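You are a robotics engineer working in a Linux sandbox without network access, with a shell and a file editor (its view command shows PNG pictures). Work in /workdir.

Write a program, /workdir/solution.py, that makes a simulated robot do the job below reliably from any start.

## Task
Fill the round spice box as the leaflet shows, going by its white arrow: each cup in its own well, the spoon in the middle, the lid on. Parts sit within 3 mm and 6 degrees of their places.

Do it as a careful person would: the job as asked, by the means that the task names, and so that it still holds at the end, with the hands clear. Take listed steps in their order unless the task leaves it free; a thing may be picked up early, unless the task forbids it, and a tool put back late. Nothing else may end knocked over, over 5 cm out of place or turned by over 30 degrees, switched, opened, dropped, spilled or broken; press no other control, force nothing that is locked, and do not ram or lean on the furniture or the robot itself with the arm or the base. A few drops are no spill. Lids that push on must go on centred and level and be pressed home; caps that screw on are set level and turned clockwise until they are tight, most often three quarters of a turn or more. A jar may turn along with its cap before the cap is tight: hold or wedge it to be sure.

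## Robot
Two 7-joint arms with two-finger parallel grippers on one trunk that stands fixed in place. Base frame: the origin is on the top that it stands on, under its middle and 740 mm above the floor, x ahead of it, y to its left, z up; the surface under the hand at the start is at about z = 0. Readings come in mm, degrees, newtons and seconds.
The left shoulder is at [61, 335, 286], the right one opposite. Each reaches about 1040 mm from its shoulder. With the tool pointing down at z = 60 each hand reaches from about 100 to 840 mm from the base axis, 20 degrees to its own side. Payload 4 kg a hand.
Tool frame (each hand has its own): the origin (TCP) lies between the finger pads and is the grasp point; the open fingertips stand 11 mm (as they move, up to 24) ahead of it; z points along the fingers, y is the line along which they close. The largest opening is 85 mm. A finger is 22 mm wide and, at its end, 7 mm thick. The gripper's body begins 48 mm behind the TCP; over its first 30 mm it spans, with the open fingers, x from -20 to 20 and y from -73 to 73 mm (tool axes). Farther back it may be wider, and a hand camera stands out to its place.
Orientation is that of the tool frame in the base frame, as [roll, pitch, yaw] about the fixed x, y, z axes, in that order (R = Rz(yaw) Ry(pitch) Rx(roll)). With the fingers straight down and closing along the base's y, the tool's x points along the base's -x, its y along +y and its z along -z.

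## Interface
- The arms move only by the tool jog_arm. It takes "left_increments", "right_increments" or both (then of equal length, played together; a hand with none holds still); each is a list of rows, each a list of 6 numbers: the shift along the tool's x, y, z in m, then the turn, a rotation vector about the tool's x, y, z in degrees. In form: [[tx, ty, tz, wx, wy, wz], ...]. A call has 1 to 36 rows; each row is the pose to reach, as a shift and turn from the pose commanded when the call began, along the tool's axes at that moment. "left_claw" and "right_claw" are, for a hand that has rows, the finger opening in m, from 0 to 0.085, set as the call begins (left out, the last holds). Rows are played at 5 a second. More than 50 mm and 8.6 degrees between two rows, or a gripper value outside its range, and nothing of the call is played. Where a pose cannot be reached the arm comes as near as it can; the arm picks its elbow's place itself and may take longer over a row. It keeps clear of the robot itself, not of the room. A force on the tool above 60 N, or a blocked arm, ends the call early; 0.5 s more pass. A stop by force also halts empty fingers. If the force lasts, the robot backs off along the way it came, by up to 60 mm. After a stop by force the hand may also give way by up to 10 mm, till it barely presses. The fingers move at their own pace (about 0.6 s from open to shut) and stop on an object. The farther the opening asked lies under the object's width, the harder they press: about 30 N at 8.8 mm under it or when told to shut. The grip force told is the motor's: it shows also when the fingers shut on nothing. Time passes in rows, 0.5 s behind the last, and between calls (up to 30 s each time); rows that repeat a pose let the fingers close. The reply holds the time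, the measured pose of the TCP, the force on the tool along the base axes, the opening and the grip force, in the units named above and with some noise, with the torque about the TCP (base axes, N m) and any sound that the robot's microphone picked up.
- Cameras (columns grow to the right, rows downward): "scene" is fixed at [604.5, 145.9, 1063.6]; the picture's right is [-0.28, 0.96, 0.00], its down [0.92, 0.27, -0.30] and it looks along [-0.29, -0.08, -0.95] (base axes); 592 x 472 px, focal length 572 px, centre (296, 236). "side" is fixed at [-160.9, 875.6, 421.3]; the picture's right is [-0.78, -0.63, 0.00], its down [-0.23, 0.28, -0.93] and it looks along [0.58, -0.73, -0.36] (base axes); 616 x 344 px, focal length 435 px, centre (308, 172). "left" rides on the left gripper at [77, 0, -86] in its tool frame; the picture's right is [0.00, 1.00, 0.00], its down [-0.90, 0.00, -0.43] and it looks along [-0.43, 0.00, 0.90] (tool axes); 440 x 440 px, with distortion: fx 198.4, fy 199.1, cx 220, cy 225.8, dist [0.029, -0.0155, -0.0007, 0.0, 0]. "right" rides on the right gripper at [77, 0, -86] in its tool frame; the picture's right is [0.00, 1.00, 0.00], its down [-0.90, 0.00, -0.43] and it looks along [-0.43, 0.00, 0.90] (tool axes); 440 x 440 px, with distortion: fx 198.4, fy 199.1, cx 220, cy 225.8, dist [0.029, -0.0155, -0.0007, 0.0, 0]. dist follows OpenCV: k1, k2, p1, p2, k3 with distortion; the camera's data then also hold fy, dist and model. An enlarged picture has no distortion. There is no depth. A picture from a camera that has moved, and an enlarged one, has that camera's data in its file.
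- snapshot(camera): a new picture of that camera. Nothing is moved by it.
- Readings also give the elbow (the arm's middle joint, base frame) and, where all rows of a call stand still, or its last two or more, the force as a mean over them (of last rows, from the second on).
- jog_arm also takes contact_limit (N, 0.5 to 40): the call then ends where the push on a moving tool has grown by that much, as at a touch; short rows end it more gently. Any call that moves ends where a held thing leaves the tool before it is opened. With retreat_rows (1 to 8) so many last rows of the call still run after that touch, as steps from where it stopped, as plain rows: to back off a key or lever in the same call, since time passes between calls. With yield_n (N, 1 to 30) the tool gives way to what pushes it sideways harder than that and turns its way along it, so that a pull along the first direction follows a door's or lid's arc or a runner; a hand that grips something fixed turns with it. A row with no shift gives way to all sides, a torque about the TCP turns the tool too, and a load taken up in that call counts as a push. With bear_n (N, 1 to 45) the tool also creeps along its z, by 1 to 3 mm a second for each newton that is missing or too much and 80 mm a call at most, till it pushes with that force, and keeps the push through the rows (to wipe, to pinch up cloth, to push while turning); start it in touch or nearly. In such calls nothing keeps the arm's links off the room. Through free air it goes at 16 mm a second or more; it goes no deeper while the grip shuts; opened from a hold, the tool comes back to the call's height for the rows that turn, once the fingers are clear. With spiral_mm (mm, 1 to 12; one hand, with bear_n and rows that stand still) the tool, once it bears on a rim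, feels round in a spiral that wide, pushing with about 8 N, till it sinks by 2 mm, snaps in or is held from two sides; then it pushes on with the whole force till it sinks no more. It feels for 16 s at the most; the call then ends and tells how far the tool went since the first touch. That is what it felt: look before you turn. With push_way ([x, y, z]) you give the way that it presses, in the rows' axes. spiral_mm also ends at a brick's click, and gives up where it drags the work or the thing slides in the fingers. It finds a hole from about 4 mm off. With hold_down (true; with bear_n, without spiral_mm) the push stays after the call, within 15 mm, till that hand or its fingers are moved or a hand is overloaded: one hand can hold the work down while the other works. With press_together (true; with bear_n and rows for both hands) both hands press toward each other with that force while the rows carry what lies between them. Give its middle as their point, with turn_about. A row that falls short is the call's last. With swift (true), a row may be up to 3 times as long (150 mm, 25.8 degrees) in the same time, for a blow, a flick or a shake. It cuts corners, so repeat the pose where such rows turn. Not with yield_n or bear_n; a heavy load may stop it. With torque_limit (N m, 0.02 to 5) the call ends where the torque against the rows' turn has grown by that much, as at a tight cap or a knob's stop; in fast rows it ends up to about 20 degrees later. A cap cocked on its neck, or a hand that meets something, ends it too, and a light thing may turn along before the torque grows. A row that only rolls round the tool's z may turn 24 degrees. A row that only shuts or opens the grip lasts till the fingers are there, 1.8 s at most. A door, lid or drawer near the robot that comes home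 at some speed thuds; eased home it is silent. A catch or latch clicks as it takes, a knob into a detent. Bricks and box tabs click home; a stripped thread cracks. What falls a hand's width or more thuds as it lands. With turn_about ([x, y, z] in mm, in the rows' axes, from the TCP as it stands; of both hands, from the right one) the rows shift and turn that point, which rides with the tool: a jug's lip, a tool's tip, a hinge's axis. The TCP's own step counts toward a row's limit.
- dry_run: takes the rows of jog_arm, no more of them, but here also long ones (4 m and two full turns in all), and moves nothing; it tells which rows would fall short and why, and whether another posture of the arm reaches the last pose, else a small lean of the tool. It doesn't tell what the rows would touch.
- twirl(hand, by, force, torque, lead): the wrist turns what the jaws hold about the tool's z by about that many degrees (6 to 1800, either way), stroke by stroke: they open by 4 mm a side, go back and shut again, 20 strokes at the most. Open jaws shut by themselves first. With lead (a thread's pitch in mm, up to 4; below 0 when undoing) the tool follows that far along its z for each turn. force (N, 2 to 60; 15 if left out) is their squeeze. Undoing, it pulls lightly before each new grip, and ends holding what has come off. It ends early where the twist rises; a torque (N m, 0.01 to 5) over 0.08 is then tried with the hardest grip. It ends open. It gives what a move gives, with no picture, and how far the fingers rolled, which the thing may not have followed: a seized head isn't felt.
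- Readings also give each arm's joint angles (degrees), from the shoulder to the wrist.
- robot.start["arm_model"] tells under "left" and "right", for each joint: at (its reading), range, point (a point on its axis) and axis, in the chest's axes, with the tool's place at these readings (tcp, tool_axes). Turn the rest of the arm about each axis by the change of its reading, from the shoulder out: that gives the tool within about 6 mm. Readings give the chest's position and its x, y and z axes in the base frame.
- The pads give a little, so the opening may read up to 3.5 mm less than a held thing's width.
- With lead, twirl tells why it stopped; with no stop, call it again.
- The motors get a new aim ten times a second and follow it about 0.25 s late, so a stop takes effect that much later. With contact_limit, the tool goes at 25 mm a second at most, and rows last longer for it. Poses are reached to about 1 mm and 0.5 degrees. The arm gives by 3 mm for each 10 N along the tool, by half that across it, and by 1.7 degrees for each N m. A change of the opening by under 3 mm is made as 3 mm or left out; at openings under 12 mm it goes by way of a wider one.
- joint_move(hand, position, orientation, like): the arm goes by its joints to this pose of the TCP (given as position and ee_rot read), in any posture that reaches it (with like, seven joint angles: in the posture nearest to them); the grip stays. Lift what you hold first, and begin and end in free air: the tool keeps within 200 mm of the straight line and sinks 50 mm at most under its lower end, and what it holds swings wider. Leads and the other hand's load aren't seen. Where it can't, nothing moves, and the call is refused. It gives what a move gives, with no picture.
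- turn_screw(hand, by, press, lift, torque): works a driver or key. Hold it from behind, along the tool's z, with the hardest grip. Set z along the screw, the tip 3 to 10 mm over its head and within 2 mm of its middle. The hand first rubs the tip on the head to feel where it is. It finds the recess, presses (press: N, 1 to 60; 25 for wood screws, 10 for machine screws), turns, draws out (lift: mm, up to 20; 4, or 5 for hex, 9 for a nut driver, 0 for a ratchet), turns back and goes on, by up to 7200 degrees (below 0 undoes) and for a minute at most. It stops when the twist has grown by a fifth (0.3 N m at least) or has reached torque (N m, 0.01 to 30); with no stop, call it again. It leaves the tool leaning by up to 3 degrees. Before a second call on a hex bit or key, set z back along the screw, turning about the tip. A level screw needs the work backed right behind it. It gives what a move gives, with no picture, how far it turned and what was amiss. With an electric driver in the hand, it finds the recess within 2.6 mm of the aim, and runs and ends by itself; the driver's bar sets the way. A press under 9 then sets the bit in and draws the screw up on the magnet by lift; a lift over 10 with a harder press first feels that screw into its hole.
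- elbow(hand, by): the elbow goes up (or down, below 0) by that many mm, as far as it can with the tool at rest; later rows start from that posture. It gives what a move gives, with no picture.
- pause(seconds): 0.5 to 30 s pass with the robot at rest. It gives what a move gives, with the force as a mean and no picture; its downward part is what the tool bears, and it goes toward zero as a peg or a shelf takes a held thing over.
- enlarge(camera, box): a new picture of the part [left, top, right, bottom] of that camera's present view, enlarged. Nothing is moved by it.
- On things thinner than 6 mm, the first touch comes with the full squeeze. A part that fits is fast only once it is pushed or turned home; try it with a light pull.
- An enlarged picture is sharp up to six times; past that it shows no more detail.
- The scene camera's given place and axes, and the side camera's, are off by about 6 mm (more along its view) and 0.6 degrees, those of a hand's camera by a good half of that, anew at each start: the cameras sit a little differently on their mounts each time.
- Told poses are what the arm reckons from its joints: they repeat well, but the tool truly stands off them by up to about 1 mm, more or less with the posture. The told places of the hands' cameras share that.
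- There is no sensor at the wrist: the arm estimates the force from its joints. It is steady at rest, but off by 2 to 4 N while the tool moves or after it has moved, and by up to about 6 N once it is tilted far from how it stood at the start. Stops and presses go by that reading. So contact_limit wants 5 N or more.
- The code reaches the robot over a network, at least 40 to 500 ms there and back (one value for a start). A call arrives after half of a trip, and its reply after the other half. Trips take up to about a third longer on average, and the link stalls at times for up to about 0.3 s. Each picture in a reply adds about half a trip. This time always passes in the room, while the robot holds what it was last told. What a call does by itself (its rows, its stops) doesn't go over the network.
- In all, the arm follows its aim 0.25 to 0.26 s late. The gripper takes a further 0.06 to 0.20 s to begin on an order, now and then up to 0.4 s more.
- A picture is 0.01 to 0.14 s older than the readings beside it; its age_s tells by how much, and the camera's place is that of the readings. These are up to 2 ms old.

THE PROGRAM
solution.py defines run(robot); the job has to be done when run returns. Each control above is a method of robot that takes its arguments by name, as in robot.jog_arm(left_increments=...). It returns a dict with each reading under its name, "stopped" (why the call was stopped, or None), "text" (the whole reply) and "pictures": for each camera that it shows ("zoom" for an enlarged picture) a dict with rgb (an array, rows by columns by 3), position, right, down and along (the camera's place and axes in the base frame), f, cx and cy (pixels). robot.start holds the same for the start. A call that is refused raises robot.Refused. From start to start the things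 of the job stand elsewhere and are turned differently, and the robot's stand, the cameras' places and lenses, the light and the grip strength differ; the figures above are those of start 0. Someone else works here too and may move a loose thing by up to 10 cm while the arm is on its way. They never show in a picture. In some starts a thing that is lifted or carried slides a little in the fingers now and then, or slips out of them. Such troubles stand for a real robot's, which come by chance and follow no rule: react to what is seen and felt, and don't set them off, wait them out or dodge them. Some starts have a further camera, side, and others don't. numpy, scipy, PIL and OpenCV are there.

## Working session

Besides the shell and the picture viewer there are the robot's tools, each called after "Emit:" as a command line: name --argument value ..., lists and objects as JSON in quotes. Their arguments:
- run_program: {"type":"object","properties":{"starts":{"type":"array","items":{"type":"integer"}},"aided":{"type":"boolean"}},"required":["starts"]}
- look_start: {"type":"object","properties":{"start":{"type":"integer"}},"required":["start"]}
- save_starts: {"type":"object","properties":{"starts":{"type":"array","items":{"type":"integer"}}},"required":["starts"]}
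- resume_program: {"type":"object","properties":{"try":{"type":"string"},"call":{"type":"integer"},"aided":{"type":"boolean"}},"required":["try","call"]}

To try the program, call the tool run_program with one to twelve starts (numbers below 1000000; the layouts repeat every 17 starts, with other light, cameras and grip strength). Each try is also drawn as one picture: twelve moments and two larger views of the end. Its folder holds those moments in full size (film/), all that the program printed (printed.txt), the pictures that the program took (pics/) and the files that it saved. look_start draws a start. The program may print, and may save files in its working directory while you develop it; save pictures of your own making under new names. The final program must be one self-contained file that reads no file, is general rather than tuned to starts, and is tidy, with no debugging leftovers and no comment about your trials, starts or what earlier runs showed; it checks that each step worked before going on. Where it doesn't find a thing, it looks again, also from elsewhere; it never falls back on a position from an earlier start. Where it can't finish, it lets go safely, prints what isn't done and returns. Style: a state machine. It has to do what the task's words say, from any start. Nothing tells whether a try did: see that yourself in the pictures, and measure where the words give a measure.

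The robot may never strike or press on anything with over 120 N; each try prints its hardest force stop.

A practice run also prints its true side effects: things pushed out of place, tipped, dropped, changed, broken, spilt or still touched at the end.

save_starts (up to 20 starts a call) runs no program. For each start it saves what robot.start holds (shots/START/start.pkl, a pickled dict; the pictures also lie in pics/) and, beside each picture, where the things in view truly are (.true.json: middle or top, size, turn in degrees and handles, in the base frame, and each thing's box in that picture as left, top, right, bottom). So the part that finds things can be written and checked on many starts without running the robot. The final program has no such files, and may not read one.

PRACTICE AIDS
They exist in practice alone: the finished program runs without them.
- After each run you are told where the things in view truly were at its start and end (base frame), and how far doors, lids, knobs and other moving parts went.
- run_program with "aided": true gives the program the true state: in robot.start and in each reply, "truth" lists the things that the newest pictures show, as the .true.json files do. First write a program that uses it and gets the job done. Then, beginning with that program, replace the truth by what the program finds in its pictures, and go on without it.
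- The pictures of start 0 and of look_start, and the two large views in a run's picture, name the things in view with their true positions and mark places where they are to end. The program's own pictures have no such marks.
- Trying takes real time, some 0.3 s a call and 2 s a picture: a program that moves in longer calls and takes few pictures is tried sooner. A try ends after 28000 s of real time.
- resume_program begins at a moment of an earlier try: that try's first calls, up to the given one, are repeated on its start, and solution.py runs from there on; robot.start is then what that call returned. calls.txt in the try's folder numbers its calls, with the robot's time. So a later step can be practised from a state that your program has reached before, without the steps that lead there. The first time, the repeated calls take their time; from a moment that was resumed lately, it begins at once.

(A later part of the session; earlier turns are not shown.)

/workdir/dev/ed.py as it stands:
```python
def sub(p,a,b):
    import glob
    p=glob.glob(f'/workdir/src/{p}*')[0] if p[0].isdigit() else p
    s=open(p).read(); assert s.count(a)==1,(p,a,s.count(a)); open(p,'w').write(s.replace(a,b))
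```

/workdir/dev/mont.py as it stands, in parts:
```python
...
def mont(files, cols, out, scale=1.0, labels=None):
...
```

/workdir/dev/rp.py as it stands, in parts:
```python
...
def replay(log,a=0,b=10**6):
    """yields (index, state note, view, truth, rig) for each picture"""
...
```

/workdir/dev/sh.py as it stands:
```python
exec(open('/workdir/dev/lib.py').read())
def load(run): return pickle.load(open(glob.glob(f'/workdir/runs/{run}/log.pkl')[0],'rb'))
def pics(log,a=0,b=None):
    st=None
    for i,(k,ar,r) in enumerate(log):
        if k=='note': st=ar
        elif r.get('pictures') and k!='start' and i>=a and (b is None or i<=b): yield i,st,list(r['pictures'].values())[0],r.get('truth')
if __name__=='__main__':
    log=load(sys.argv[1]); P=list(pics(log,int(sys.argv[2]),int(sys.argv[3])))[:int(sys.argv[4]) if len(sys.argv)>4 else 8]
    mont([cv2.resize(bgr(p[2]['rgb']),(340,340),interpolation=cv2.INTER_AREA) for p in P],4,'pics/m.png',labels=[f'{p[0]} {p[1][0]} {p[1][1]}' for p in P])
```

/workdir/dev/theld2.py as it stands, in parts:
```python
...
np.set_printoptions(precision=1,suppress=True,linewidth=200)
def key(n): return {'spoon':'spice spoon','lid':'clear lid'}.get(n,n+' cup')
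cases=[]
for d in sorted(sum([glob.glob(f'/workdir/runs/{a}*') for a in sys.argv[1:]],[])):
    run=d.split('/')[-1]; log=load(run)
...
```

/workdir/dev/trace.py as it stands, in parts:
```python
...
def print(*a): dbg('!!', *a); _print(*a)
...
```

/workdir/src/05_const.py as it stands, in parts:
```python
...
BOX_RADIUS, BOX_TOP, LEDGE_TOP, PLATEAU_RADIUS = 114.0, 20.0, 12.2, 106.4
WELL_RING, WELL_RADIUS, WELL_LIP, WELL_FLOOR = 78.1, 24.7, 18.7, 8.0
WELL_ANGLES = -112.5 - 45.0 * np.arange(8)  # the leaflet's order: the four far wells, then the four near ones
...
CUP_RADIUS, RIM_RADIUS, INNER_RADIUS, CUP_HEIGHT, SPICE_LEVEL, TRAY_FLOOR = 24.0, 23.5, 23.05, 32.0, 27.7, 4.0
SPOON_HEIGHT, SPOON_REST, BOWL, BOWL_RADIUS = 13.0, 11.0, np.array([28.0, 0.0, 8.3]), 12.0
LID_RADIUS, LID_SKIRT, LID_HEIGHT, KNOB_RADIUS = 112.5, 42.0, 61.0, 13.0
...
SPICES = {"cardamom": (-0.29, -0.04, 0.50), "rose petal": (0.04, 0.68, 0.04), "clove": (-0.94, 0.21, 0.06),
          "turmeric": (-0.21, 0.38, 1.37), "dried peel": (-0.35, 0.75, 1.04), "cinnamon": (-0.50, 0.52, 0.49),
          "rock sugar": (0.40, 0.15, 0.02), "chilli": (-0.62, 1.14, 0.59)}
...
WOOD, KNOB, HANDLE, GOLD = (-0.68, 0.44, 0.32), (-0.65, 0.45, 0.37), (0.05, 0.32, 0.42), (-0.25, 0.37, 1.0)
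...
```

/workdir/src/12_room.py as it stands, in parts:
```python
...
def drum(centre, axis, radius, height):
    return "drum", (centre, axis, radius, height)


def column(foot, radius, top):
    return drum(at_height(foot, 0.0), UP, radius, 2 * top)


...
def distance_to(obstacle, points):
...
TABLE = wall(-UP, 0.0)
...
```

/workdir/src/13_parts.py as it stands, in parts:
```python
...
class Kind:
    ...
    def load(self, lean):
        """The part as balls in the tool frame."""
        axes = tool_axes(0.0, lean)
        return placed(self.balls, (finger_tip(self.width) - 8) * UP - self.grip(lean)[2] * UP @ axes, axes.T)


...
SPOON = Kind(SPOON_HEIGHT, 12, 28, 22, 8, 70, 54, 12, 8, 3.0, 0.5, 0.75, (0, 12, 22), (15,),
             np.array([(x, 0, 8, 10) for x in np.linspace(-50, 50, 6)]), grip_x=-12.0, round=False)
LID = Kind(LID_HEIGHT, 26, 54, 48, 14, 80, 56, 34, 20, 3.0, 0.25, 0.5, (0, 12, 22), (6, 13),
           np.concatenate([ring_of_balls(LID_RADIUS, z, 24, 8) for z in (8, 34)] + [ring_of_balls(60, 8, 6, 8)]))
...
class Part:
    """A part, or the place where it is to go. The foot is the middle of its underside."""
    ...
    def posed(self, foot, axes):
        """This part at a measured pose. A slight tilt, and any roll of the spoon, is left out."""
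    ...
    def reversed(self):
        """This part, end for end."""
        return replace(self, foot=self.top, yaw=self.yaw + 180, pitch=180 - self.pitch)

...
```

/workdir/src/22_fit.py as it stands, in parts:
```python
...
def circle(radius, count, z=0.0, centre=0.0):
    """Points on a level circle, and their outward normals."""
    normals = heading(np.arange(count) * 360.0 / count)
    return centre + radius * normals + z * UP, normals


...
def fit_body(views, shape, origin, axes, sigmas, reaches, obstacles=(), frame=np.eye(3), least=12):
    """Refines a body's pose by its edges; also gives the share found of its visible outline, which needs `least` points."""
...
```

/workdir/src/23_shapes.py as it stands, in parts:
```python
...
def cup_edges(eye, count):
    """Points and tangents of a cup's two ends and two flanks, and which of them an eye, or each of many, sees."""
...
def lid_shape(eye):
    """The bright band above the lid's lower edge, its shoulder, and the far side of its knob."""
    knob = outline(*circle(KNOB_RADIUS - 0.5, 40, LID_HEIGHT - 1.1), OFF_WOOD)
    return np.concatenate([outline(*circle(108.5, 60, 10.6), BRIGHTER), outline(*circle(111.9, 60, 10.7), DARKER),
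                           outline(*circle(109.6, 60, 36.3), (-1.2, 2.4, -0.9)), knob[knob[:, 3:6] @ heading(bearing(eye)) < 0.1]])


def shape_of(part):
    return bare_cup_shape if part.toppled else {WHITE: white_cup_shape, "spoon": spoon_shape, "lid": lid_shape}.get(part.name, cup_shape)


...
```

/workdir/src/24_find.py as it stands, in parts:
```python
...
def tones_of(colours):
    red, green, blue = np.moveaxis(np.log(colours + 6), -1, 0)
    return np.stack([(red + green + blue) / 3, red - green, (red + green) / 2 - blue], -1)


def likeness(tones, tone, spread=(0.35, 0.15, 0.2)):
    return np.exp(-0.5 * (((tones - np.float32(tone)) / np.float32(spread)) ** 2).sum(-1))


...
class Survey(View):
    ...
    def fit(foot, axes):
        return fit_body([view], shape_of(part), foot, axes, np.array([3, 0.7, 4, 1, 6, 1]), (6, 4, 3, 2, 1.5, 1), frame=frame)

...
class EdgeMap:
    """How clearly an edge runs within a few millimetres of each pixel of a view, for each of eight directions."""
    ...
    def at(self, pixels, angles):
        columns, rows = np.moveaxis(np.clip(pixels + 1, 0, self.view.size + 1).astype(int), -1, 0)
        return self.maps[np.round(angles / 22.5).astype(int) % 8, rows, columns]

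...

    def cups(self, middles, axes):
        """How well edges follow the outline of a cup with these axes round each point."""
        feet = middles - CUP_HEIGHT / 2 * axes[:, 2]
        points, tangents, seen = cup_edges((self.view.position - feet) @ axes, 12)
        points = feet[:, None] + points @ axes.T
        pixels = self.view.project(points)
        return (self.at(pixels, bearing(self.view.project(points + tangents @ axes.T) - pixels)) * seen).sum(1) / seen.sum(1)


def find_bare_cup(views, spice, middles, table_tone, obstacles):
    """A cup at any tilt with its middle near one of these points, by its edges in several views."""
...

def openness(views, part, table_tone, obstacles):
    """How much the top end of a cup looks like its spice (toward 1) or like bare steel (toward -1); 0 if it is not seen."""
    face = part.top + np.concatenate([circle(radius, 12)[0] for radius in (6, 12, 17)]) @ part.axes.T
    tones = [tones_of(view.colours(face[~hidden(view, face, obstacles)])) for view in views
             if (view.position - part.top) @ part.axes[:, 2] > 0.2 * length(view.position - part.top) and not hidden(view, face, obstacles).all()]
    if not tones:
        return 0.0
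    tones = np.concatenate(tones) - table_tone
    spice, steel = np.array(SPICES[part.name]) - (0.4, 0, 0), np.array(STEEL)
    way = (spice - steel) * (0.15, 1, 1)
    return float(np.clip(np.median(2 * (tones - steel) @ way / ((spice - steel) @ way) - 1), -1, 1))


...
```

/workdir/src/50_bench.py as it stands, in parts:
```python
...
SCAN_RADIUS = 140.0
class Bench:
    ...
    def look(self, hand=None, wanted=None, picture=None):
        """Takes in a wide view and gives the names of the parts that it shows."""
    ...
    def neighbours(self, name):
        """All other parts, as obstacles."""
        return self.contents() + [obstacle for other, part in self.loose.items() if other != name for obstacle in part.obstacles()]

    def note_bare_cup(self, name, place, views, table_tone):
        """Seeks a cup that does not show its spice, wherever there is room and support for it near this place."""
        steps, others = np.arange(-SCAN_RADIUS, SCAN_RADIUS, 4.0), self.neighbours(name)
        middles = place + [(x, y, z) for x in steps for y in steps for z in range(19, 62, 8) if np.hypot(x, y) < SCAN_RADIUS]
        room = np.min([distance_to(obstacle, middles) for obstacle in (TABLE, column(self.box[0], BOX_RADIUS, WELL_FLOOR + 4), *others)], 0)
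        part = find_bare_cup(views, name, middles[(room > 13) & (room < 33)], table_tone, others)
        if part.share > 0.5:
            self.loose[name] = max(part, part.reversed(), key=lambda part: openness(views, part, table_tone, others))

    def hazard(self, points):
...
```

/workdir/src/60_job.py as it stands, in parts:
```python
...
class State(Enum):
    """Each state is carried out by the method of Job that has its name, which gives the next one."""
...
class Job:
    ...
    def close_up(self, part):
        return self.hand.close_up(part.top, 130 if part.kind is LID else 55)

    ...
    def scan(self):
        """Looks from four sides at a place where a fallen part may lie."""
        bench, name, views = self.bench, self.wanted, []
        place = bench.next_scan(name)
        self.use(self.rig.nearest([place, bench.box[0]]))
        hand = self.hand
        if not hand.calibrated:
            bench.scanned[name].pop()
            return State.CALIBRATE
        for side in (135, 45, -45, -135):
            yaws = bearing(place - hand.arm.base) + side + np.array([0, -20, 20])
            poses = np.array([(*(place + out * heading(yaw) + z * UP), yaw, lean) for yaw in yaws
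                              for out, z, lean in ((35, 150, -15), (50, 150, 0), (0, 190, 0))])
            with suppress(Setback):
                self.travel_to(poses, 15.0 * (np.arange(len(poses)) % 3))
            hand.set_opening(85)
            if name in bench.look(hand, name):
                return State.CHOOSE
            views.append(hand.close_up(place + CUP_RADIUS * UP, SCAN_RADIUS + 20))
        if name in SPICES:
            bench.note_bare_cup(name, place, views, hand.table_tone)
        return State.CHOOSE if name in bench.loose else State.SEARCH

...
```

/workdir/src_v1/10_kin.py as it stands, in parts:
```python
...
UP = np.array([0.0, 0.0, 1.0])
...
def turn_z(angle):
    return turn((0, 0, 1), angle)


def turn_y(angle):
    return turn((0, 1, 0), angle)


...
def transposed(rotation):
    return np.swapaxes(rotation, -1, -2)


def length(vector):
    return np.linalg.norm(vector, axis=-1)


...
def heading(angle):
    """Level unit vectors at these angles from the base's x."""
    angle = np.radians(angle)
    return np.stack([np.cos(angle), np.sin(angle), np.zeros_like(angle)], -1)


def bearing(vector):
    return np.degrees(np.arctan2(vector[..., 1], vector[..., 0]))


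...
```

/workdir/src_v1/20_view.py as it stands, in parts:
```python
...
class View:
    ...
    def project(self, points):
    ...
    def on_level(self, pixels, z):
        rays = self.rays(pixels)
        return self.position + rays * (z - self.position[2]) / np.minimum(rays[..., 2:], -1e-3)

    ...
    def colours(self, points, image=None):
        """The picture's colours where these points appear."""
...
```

View /workdir/pics/m.png

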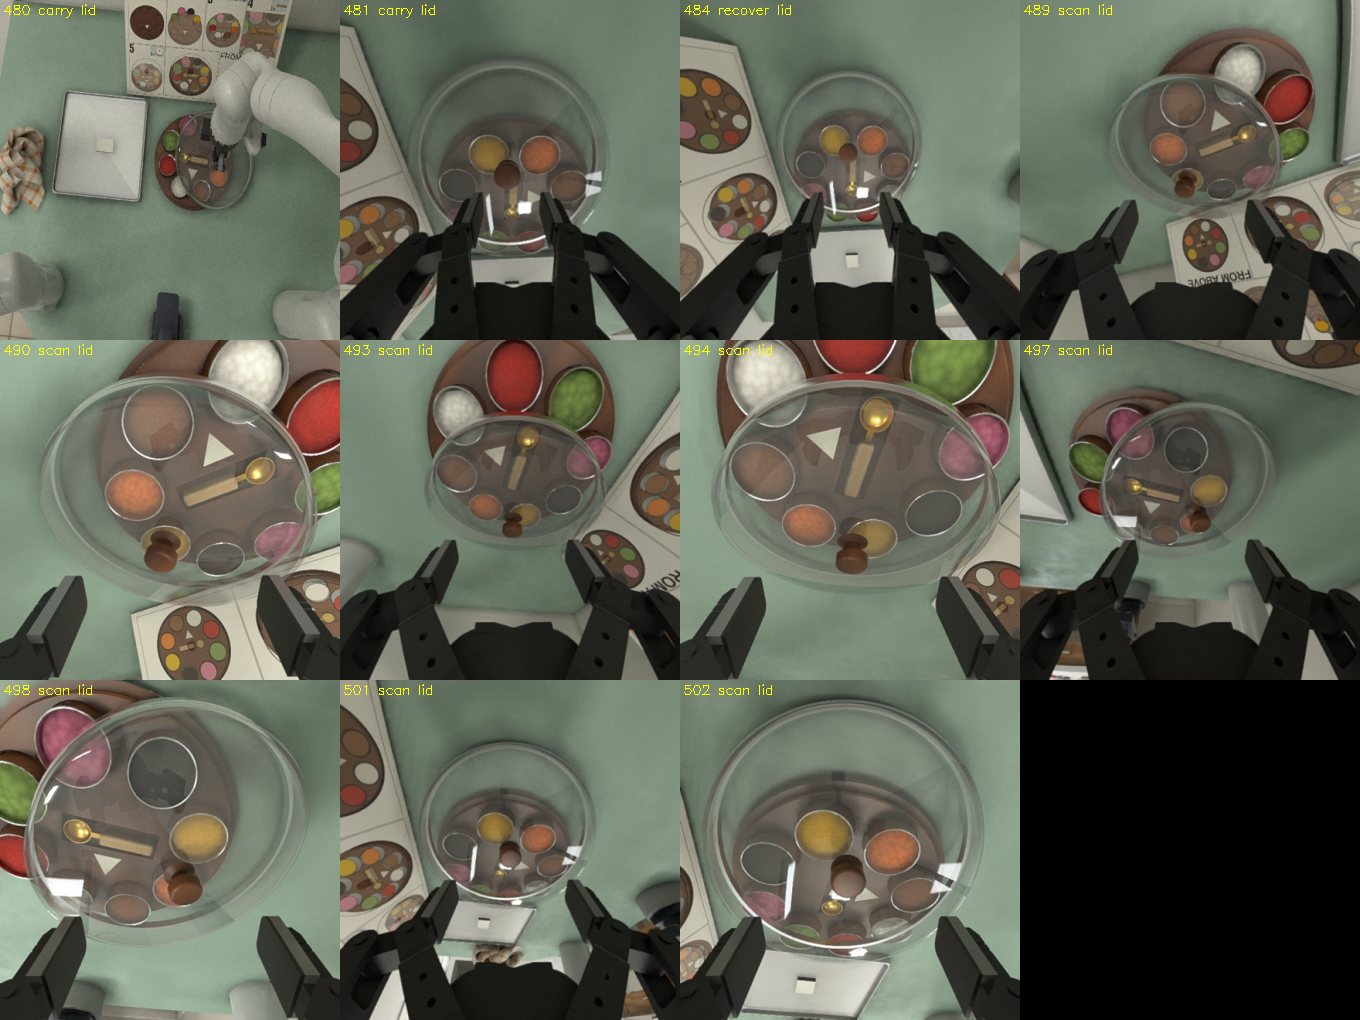

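```bash
cd /workdir; export OMP_NUM_THREADS=1; for s in 325 328 330; do echo == $s; grep -A16 "spoon: DROP" runs/025_start$s/out.txt | cut -c1-150 ; done; echo == 327; grep -A40 "spoon: DROP" runs/025_start327/out.txt | cut -c1-150
```

```text
== 325
!! spoon: DROP 10/14 [339.0, 28.0, 44.0] tilt 171
378 t=490 cpu=2.1 spoon recover 
384 t=497 cpu=0.2 spoon approach 
!! spoon: the right hand has no way to grasp it
385 t=497 cpu=1.9 spoon recover 
388 t=497 cpu=0.2 spoon approach 
!! spoon: the right hand has no way to grasp it
389 t=497 cpu=2.4 spoon recover 
392 t=514 cpu=1.7 spoon scan middle [337.2  27.9  44.2] yaw 81 pitch 0
398 t=521 cpu=0.8 spoon approach [335.3  16.1  66.7  81.    0. ] lean 0 SPOON crowd 43 cost 109
      measure at [338.3  24.4  21.5] d=[-0.1 -0.   0.5] rot=[0.  0.  0.2] share=0.51
      measure at [337.5  26.6  37.2] d=[-0.1  0.2  0.3] rot=[0.8 0.5 0. ] share=0.78
401 t=526 cpu=5.4 spoon inspect [337.8  27.1  37.2] yaw 73 pitch 0
      measure at [337.8  27.1  39. ] d=[-0.   0.   0.3] rot=[-0.3  0.1  0.1] share=0.83
407 t=538 cpu=0.1 spoon grasp 
413 t=541 cpu=0.6 spoon carry 
      fit_box at [347.8 -48.6   0. ] d=[-0.4  0.7  0. ] rot=[-0.   0.  -0.1] share=0.91
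== 328
!! spoon: DROP 10/14 [373.0, 10.0, 39.0] tilt 42
313 t=418 cpu=1.4 spoon recover 
319 t=452 cpu=4.6 spoon calibrate [-1.77, 0.32, 4.47, 0.26, -0.11, -0.03] [376.6 -49.5   0. ]
333 t=452 cpu=0.1 spoon approach 
!! spoon: the right hand has no way to grasp it
334 t=452 cpu=1.0 spoon recover 
338 t=460 cpu=0.1 spoon approach 
!! spoon: the left hand has no way to grasp it
339 t=460 cpu=1.3 spoon recover 
342 t=480 cpu=2.5 spoon scan middle [372.   -5.6  26.5] yaw 75 pitch 0
352 t=480 cpu=0.1 spoon approach 
!! spoon: the right hand has no way to grasp it
353 t=484 cpu=1.1 spoon recover 
359 t=490 cpu=0.1 spoon approach 
!! spoon: the left hand has no way to grasp it
360 t=490 cpu=1.3 spoon recover 
363 t=516 cpu=3.8 spoon scan 
== 330
!! spoon: DROP 8/14 [381.0, 52.0, 28.0] tilt 21
339 t=484 cpu=0.7 spoon recover 
344 t=517 cpu=5.2 spoon calibrate [0.61, -0.66, -0.78, 0.19, 0.01, -0.0] [374.1 -53.8   0. ]
358 t=517 cpu=0.2 spoon approach 
!! spoon: the right hand has no way to grasp it
359 t=517 cpu=1.6 spoon recover 
363 t=526 cpu=0.2 spoon approach 
!! spoon: the left hand has no way to grasp it
364 t=526 cpu=1.1 spoon recover 
367 t=533 cpu=0.7 spoon approach [375.1  65.7  66.8 102.1   0. ] lean 0 SPOON crowd 15 cost 85
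      measure at [379.9  56.6  34.5] d=[ 0.1 -0.4 -0.8] rot=[-0.2  0.1 -0.2] share=0.74
      measure at [382.   50.4  21.9] d=[ 0.4 -0.5 -1. ] rot=[-2.3 -2.2  0.5] share=0.84
370 t=539 cpu=3.8 spoon inspect [382.   50.3  21.9] yaw 94 pitch 20
376 t=539 cpu=0.2 spoon approach 
!! spoon: the left hand has no way to grasp it
377 t=544 cpu=1.6 spoon recover 
381 t=544 cpu=0.2 spoon approach 
== 327
!! spoon: DROP 3/14 [381.0, 171.0, 15.0] tilt 6
341 t=442 cpu=1.2 spoon recover 
345 t=447 cpu=0.8 spoon approach [377.2 162.5  31.2 248.7   0. ] lean 0 SPOON crowd 13 cost 80
      measure at [382.7 172.8   4.6] d=[-0.1 -0.3  0.7] rot=[ 0.4 -0.1 -0. ] share=0.78
348 t=447 cpu=0.5 spoon inspect [382.6 172.6   4.6] yaw 68 pitch -0
      measure at [382.2 171.9  10.5] d=[-0.3 -0.7  2.1] rot=[ 0.8 -0.3 -0.3] share=0.74
351 t=456 cpu=0.1 spoon grasp 
357 t=460 cpu=0.6 spoon carry 
      fit_box at [372.4 -49.2  -0. ] d=[-0. -0. -0.] rot=[ 0.   0.  -0.1] share=0.96
      held at [372.  -49.2  55.6] d=[0.  0.4 2. ] rot=[-0.1  7.6  0.2]
359 t=460 cpu=1.5 spoon align 
362 t=469 cpu=0.0 spoon seat [ 0.1 -0.1 -1.8] w 11.9
366 t=473 cpu=0.0 spoon release 
      fit_box at [372.6 -49.3   0. ] d=[ 0.2 -0.1  0. ] rot=[0. 0. 0.] share=0.93
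      measure at [373.1 -48.7  12.1] d=[-0.   0.7 -1.6] rot=[-0.5  0.1  0.2] share=0.85
369 t=473 cpu=0.4 spoon verify 
!! spoon: it does not sit well in its place
372 t=476 cpu=2.1 spoon recover 
378 t=509 cpu=5.6 spoon calibrate [-1.47, 0.49, 0.01, -0.24, 0.07, 0.05] [372.2 -49.9   0. ]
392 t=509 cpu=0.2 spoon approach 
!! spoon: the right hand has no way to grasp it
393 t=509 cpu=1.7 spoon recover 
397 t=518 cpu=0.2 spoon approach 
!! spoon: the left hand has no way to grasp it
398 t=518 cpu=0.6 spoon recover 
401 t=530 cpu=1.8 spoon scan middle [371.2 -73.9   8.6] yaw 83 pitch 0
407 t=535 cpu=0.3 spoon approach 
!! spoon: the right hand has no way to grasp it
408 t=535 cpu=1.8 spoon recover 
411 t=535 cpu=0.2 spoon approach 
!! spoon: the left hand has no way to grasp it
412 t=535 cpu=1.8 spoon recover 
415 t=545 cpu=0.7 spoon approach [363.7 -36.9  67.2 259.6   0. ] lean 0 SPOON crowd 5 cost 74
      measure at [369.4 -26.7  38.5] d=[ 0.8 -0.7  0.7] rot=[-0.   0.   1.6] share=0.15
      measure at [370.4 -29.4  37.2] d=[-0.3 -2.   0.8] rot=[-1.8 -0.7 -0.3] share=0.26
418 t=550 cpu=3.5 spoon inspect 
!! spoon: it is not where it was seen
424 t=554 cpu=1.8 spoon recover 
428 t=560 cpu=0.8 spoon approach [368.9 -71.8  66.9 264.8   0. ] lean 0 SPOON crowd 7 cost 65
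      measure at [370.6 -62.8  32.2] d=[-0.4 -0.4 -1. ] rot=[-0.  -0.1  0.6] share=0.41
      measure at [371.2 -51.   16.3] d=[-0.5  0.7 -1.1] rot=[0.9 3.4 0. ] share=0.94
```

```bash
cd /workdir; export OMP_NUM_THREADS=1; python - <<'E'
import sys; sys.argv=['x']
exec(open('/workdir/dev/rp.py').read())
ims=[];labs=[]
for run,a,b in (('025_start325',376,430),('025_start328',311,376),('025_start330',337,376)):
    log=load(run); last=None; n=0
    for i,(k,ar,r) in enumerate(log):
        if k in('note','start') or i<a: continue
        t=[t for t in r.get('truth',[]) if t['name']=='spice spoon']
        if t and (t[0]['centre'],t[0]['tilt'])!=last: last=(t[0]['centre'],t[0]['tilt']); print(run,i,last) if n<12 else 0; n+=1
    P=[p for p in pics(log,a,b) if p[2]['rgb'].shape[0]>480][:4] 
    for p in P: ims.append(cv2.resize(bgr(p[2]['rgb']),(340,340),interpolation=cv2.INTER_AREA)); labs.append(f'{run[-3:]} {p[0]} {p[1][0]}')
print(t)
mont(ims,4,'pics/m.png',labels=labs)
E
```

```text
025_start325 376 ([339.0, 28.0, 44.0], 171)
025_start325 411 ([338.0, 28.0, 44.0], 173)
025_start325 412 ([338.0, 28.0, 61.0], 173)
025_start325 414 ([348.0, -48.0, 61.0], 173)
025_start325 419 ([348.0, -49.0, 63.0], 177)
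025_start325 420 ([348.0, -49.0, 35.0], 177)
025_start325 421 ([348.0, -49.0, 23.0], 178)
025_start325 423 ([348.0, -49.0, 22.0], 180)
025_start328 311 ([373.0, 10.0, 39.0], 42)
025_start330 337 ([381.0, 52.0, 28.0], 21)
[{'name': 'spice spoon', 'centre': [381.0, 52.0, 28.0], 'size': [80.0, 24.0, 13.0], 'yaw': -86.0, 'tilt': 21, 'foot_top_z': [7.0, 48.0]}]Traceback (most recent call last):
  File "<stdin>", line 13, in <module>
  File "/workdir/dev/mont.py", line 5, in mont
    h=max(i.shape[0] for i in ims); w=max(i.shape[1] for i in ims)
ValueError: max() iterable argument is empty
```

View /workdir/pics/m.png

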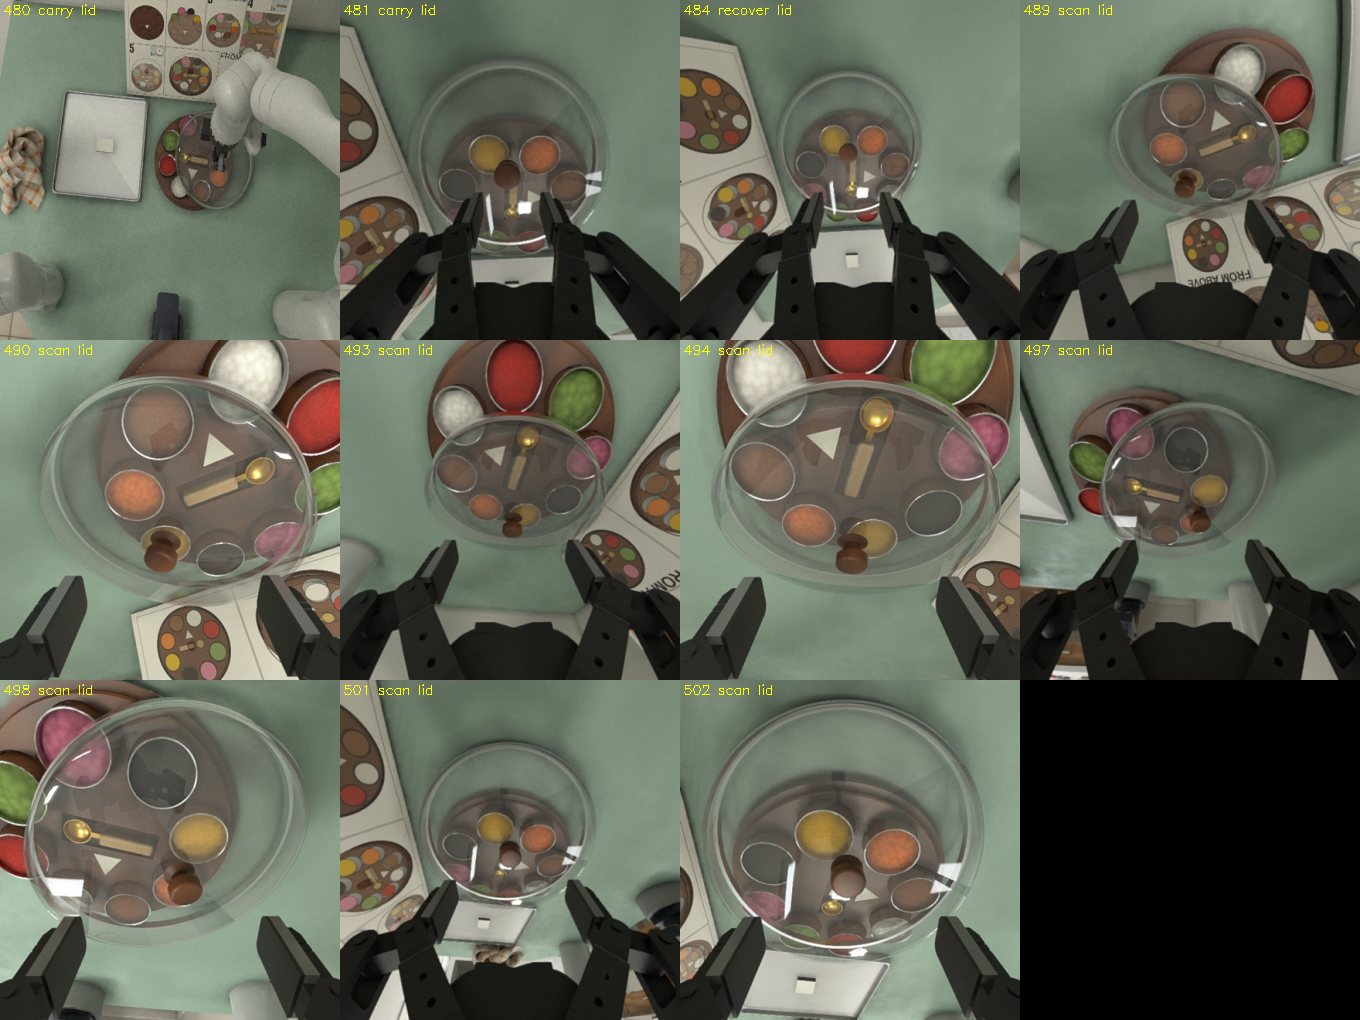

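```bash
cd /workdir; export OMP_NUM_THREADS=1; python - <<'E'
import sys; sys.argv=['x']
exec(open('/workdir/dev/rp.py').read())
ims=[];labs=[]
for run,a,b in (('025_start325',398,424),('025_start328',342,400),('025_start330',367,450)):
    log=load(run)
    idx=[i for i in range(a,b) if log[i][0]=='enlarge']
    for i in (idx[:3]+idx[-1:]):
        ims.append(cv2.resize(bgr(log[i][2]['pictures']['zoom']['rgb']),(340,340),interpolation=cv2.INTER_AREA)); labs.append(f'{run[-3:]} {i}')
mont(ims,4,'pics/m.png',labels=labs)
E
```

```text
(no output)
```

View /workdir/pics/m.png

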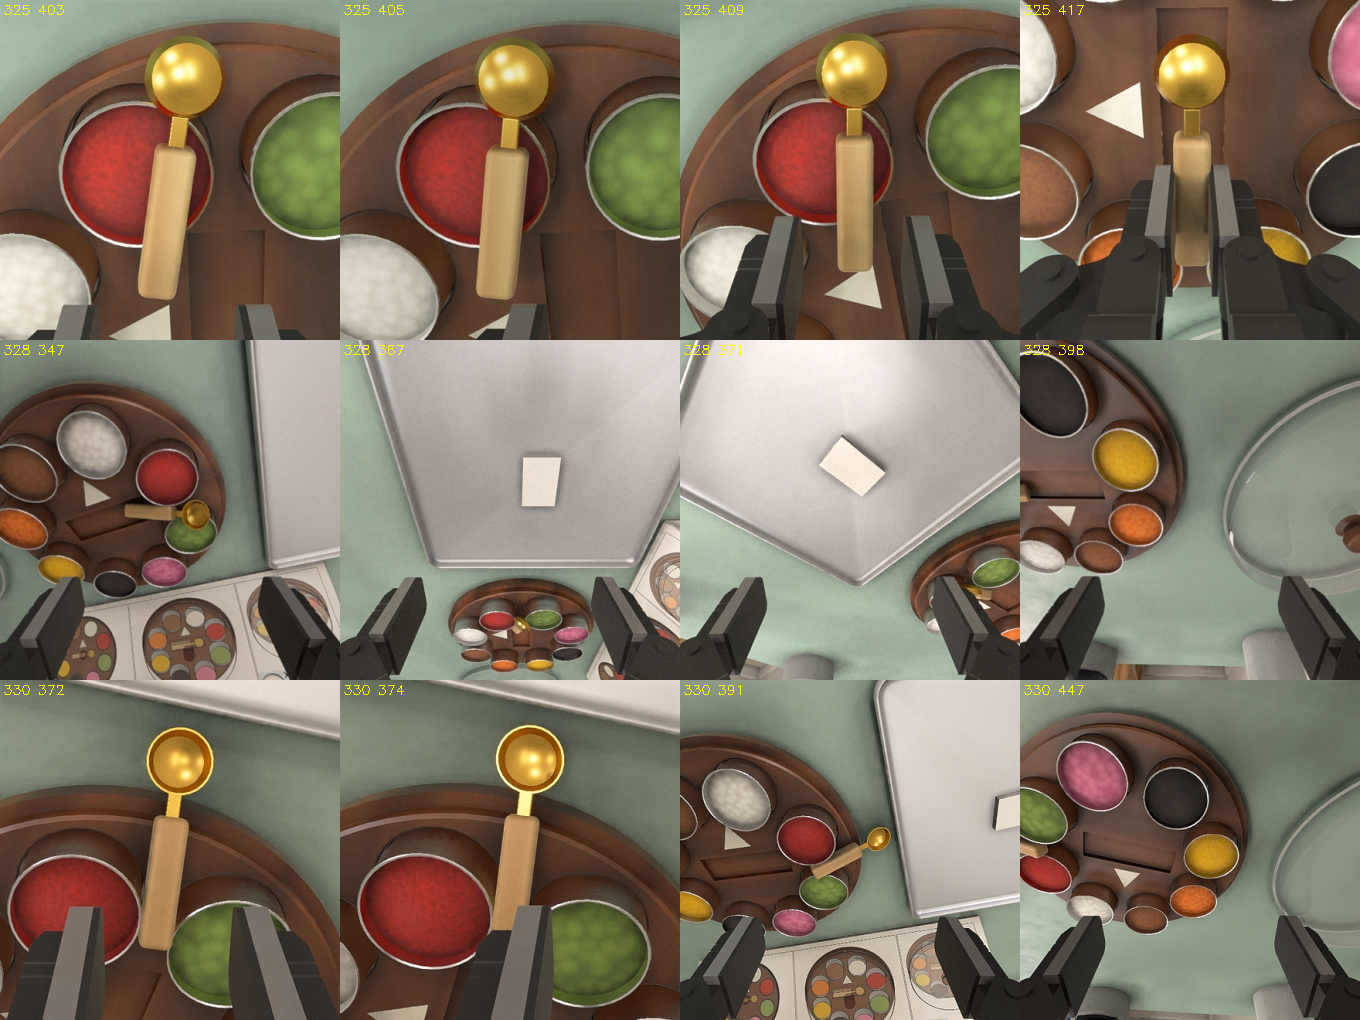

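```bash
cd /workdir; cp -r src src_v2; python - <<'E'
exec(open('dev/ed.py').read())
# edge map
sub('24','''    def cups(self, middles, axes):
        """How well edges follow the outline of a cup with these axes round each point."""
        feet = middles - CUP_HEIGHT / 2 * axes[:, 2]
        points, tangents, seen = cup_edges((self.view.position - feet) @ axes, 12)
        points = feet[:, None] + points @ axes.T
        pixels = self.view.project(points)
        return (self.at(pixels, bearing(self.view.project(points + tangents @ axes.T) - pixels)) * seen).sum(1) / seen.sum(1)
''','''    def along(self, points, tangents):
        pixels = self.view.project(points)
        return self.at(pixels, bearing(self.view.project(points + tangents) - pixels))

    def cups(self, middles, axes):
        """How well edges follow the outline of a cup with these axes round each point."""
        feet = middles - CUP_HEIGHT / 2 * axes[:, 2]
        points, tangents, seen = cup_edges((self.view.position - feet) @ axes, 12)
        return (self.along(feet[:, None] + points @ axes.T, tangents @ axes.T) * seen).sum(1) / seen.sum(1)
''')
sub('24','''def openness(views''','''def best_confirmed(views, name, kind, poses, scores, obstacles):
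    """Fits a part from the few best of many rated poses (foot, yaw, pitch) and gives the best fit."""
    fits = []
    for _ in range(6):
        pose = poses[scores.argmax()]
        scores = np.where(length(poses - pose) < 16, 0, scores)
        fits.append(fit_body(views, shape_of(Part(name, kind, pose[:3])), pose[:3], turn_z(pose[3]) @ turn_y(pose[4]),
                             np.array([6, 6, 6, 12, 12, 12]), (6, 5, 4, 3, 2, 1.5), obstacles))
    foot, axes, share = max(fits, key=lambda fit: fit[2])
    return Part(name, kind, foot, share=share).posed(foot, axes)


def find_fallen_lid(views, spots, box_origin):
    """The lid over one of these spots, level or with one side up on the box, by its edges in several views."""
    poses = np.concatenate([np.column_stack([spots + LID_RADIUS * np.sin(np.radians(pitch)) * UP, bearing(spots - box_origin),
                                             np.full(len(spots), pitch)]) for pitch in (0, 4, 10, 13)])
    rows, axes = lid_shape(UP)[60:180:3], transposed(turn_z(poses[:, 3]) @ turn_y(poses[:, 4]))
    scores = sum(EdgeMap(view, spots.mean(0)).along(poses[:, None, :3] + rows[:, :3] @ axes, rows[:, 10:] @ axes).mean(1) for view in views)
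    return best_confirmed(views, "lid", LID, poses, scores, ())


def find_fallen_spoon(views, spots, table_tone, obstacles):
    """The spoon at any tilt over these spots: where several views agree on its bowl, and from there on its handle."""
    def agreement(points, tone, spread):
        return np.mean([view.colours(points, np.float32(likeness(tones_of(view.image) - table_tone, tone, spread))) for view in views], 0)

    bowls = (spots[:, None] + np.arange(8, 66, 4)[:, None] * UP).reshape(-1, 3)
    gold = agreement(bowls[:, None] + np.concatenate([circle(6, 6)[0], circle(18, 6)[0]]), GOLD, (0.6, 0.15, 0.3))
    gold = gold[:, :6].mean(1) - 0.7 * gold[:, 6:].mean(1)
    order = np.argsort(-gold)[:150]
    index, yaws, pitches = (each.ravel() for each in np.meshgrid(order, np.arange(0, 360, 10), np.arange(-60, 61, 10)))
    axes = turn_z(yaws) @ turn_y(pitches)
    feet = bowls[index] - axes @ BOWL
    handle = np.array([(x, y, 6) for x in (-35, -22, -9, 3) for y in (-3, 3)])
    tan = agreement(feet[:, None] + handle @ transposed(axes), HANDLE, (0.45, 0.12, 0.15)).mean(1)
    return best_confirmed(views, "spoon", SPOON, np.column_stack([feet, yaws, pitches]), gold[index] * tan, obstacles)


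def openness(views''')
sub('50','''    def note_bare_cup(self, name, place, views, table_tone):
        """Seeks a cup that does not show its spice, wherever there is room and support for it near this place."""
        steps, others = np.arange(-SCAN_RADIUS, SCAN_RADIUS, 4.0), self.neighbours(name)
        middles = place + [(x, y, z) for x in steps for y in steps for z in range(19, 62, 8) if np.hypot(x, y) < SCAN_RADIUS]
        room = np.min([distance_to(obstacle, middles) for obstacle in (TABLE, column(self.box[0], BOX_RADIUS, WELL_FLOOR + 4), *others)], 0)
        part = find_bare_cup(views, name, middles[(room > 13) & (room < 33)], table_tone, others)
        if part.share > 0.5:
            self.loose[name] = max(part, part.reversed(), key=lambda part: openness(views, part, table_tone, others))
''','''    def note_fallen(self, name, place, views, table_tone):
        """Seeks a part that has fallen near this place, however it lies, in views from several sides."""
        steps, others = np.arange(-SCAN_RADIUS, SCAN_RADIUS, 4.0), self.neighbours(name)
        spots = place + [(x, y, 0) for x in steps for y in steps if np.hypot(x, y) < SCAN_RADIUS]
        if name == "lid":
            part = find_fallen_lid(views, spots, self.box[0])
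        elif name == "spoon":
            part = find_fallen_spoon(views, spots, table_tone, others)
        else:
            middles = (spots[:, None] + np.arange(19, 62, 8)[:, None] * UP).reshape(-1, 3)
            solids = [TABLE, column(self.box[0], BOX_RADIUS, WELL_FLOOR + 4), *others]
            room = np.min([distance_to(solid, middles) for solid in solids], 0)
            part = find_bare_cup(views, name, middles[(room > 13) & (room < 33)], table_tone, others)
            part = max(part, part.reversed(), key=lambda part: openness(views, part, table_tone, others))
        if part.share > part.kind.least_share:
            self.loose[name] = part
''')
sub('60','''            if name in bench.look(hand, name):
                return State.CHOOSE
            views.append(hand.close_up(place + CUP_RADIUS * UP, SCAN_RADIUS + 20))
        if name in SPICES:
            bench.note_bare_cup(name, place, views, hand.table_tone)
''','''            if name in bench.look(hand, name) and name in SPICES:
                return State.CHOOSE
            views.append(hand.close_up(place + CUP_RADIUS * UP, SCAN_RADIUS + 20))
        bench.note_fallen(name, place, views, hand.table_tone)
''')
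E
cat > dev/tfall.py <<'E'
exec(open('/workdir/dev/rp.py').read())
np.set_printoptions(precision=1,suppress=True,linewidth=200)
def key(n): return {'spoon':'spice spoon','lid':'clear lid'}.get(n,n+' cup')
which=sys.argv[1]
for d in sorted(sum([glob.glob(f'/workdir/runs/{a}*') for a in sys.argv[2:]],[])):
    run=d.split('/')[-1]; log=load(run)
    notes=[i for i,(k,a,r) in enumerate(log) if k=='note']; n=0
    for i,j in zip(notes,notes[1:]):
        st=log[i][1]
        if st[0]!='scan' or st[1]!=which: continue
        R=[x for x in replay(log,i,j) if x[0]<=j]
        views=[x[2] for x in R if not isinstance(x[2],Survey)]; tone=[x[2].table_tone for x in R if isinstance(x[2],Survey) and x[2].useful]
        if len(views)<4: continue
        t=[t for x in R for t in x[3] if t['name']==key(which)]
        if not t: continue
        t=t[-1]; box=st[3]['box']
        place=np.mean([v.on_level(v.size/2,24) for v in views],0); place[2]=0
        if length((place-t['centre'])[:2])>150: continue
        n+=1
        if n>int(os.environ.get('N',2)): break
        steps=np.arange(-140,140,4.0); spots=place+[(x,y,0) for x in steps for y in steps if np.hypot(x,y)<140]
        cups=[drum(box[0]+WELL_RING*heading(bearing(box[1][:,0])+a)+24*UP,UP,25,32) for a in WELL_ANGLES]
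        t0=time.time()
        p=find_fallen_lid(views,spots,box[0]) if which=='lid' else find_fallen_spoon(views,spots,tone[-1],cups)
        print(run,i,'true',t['centre'],t['yaw'],t['tilt'],'off',round(length((place-t['centre'])[:2])),'| err',p.middle-t['centre'],'yaw',round(p.yaw),'pitch',round(p.pitch),'share',round(p.share,2),f'{time.time()-t0:.1f}s')
E
export OMP_NUM_THREADS=1; python dev/tfall.py lid 025 016 017; python dev/tfall.py spoon 025 016 017
```

```text
025_start326 434 true [362.0, -95.0, 56.0] -48.0 14 off 6 | err [ 0.4  0.4 -0.6] yaw -85 pitch 14 share 0.71 2.7s
025_start327 486 true [375.0, -110.0, 55.0] -60.0 13 off 6 | err [ 0.1  0.  -1.2] yaw -93 pitch 13 share 0.7 2.3s
025_start327 529 true [375.0, -110.0, 55.0] -60.0 13 off 121 | err [-0.1  0.2 -1.1] yaw -93 pitch 13 share 0.72 1.8s
025_start329 433 true [435.0, -195.0, 56.0] -28.0 13 off 6 | err [-0.8  0.3 -1.3] yaw -34 pitch 13 share 0.72 2.0s
025_start329 478 true [435.0, -195.0, 56.0] -28.0 13 off 133 | err [-0.8  0.4 -1.5] yaw -34 pitch 13 share 0.66 1.9s
025_start331 412 true [363.0, -132.0, 55.0] -56.0 13 off 5 | err [-0.   0.4 -0.8] yaw -89 pitch 13 share 0.71 2.8s
025_start331 452 true [363.0, -132.0, 55.0] -56.0 13 off 115 | err [ 0.4 -0.  -1.1] yaw -89 pitch 13 share 0.77 2.4s
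025_start328 412 true [373.0, 10.0, 39.0] -94.0 42 off 136 | err [-2.2  0.4 -0.1] yaw 84 pitch -20 share 0.59 2.1s
025_start330 652 true [381.0, 52.0, 28.0] -86.0 21 off 123 | err [-0.2 -0.6  0.3] yaw 93 pitch 22 share 0.73 2.5s
```

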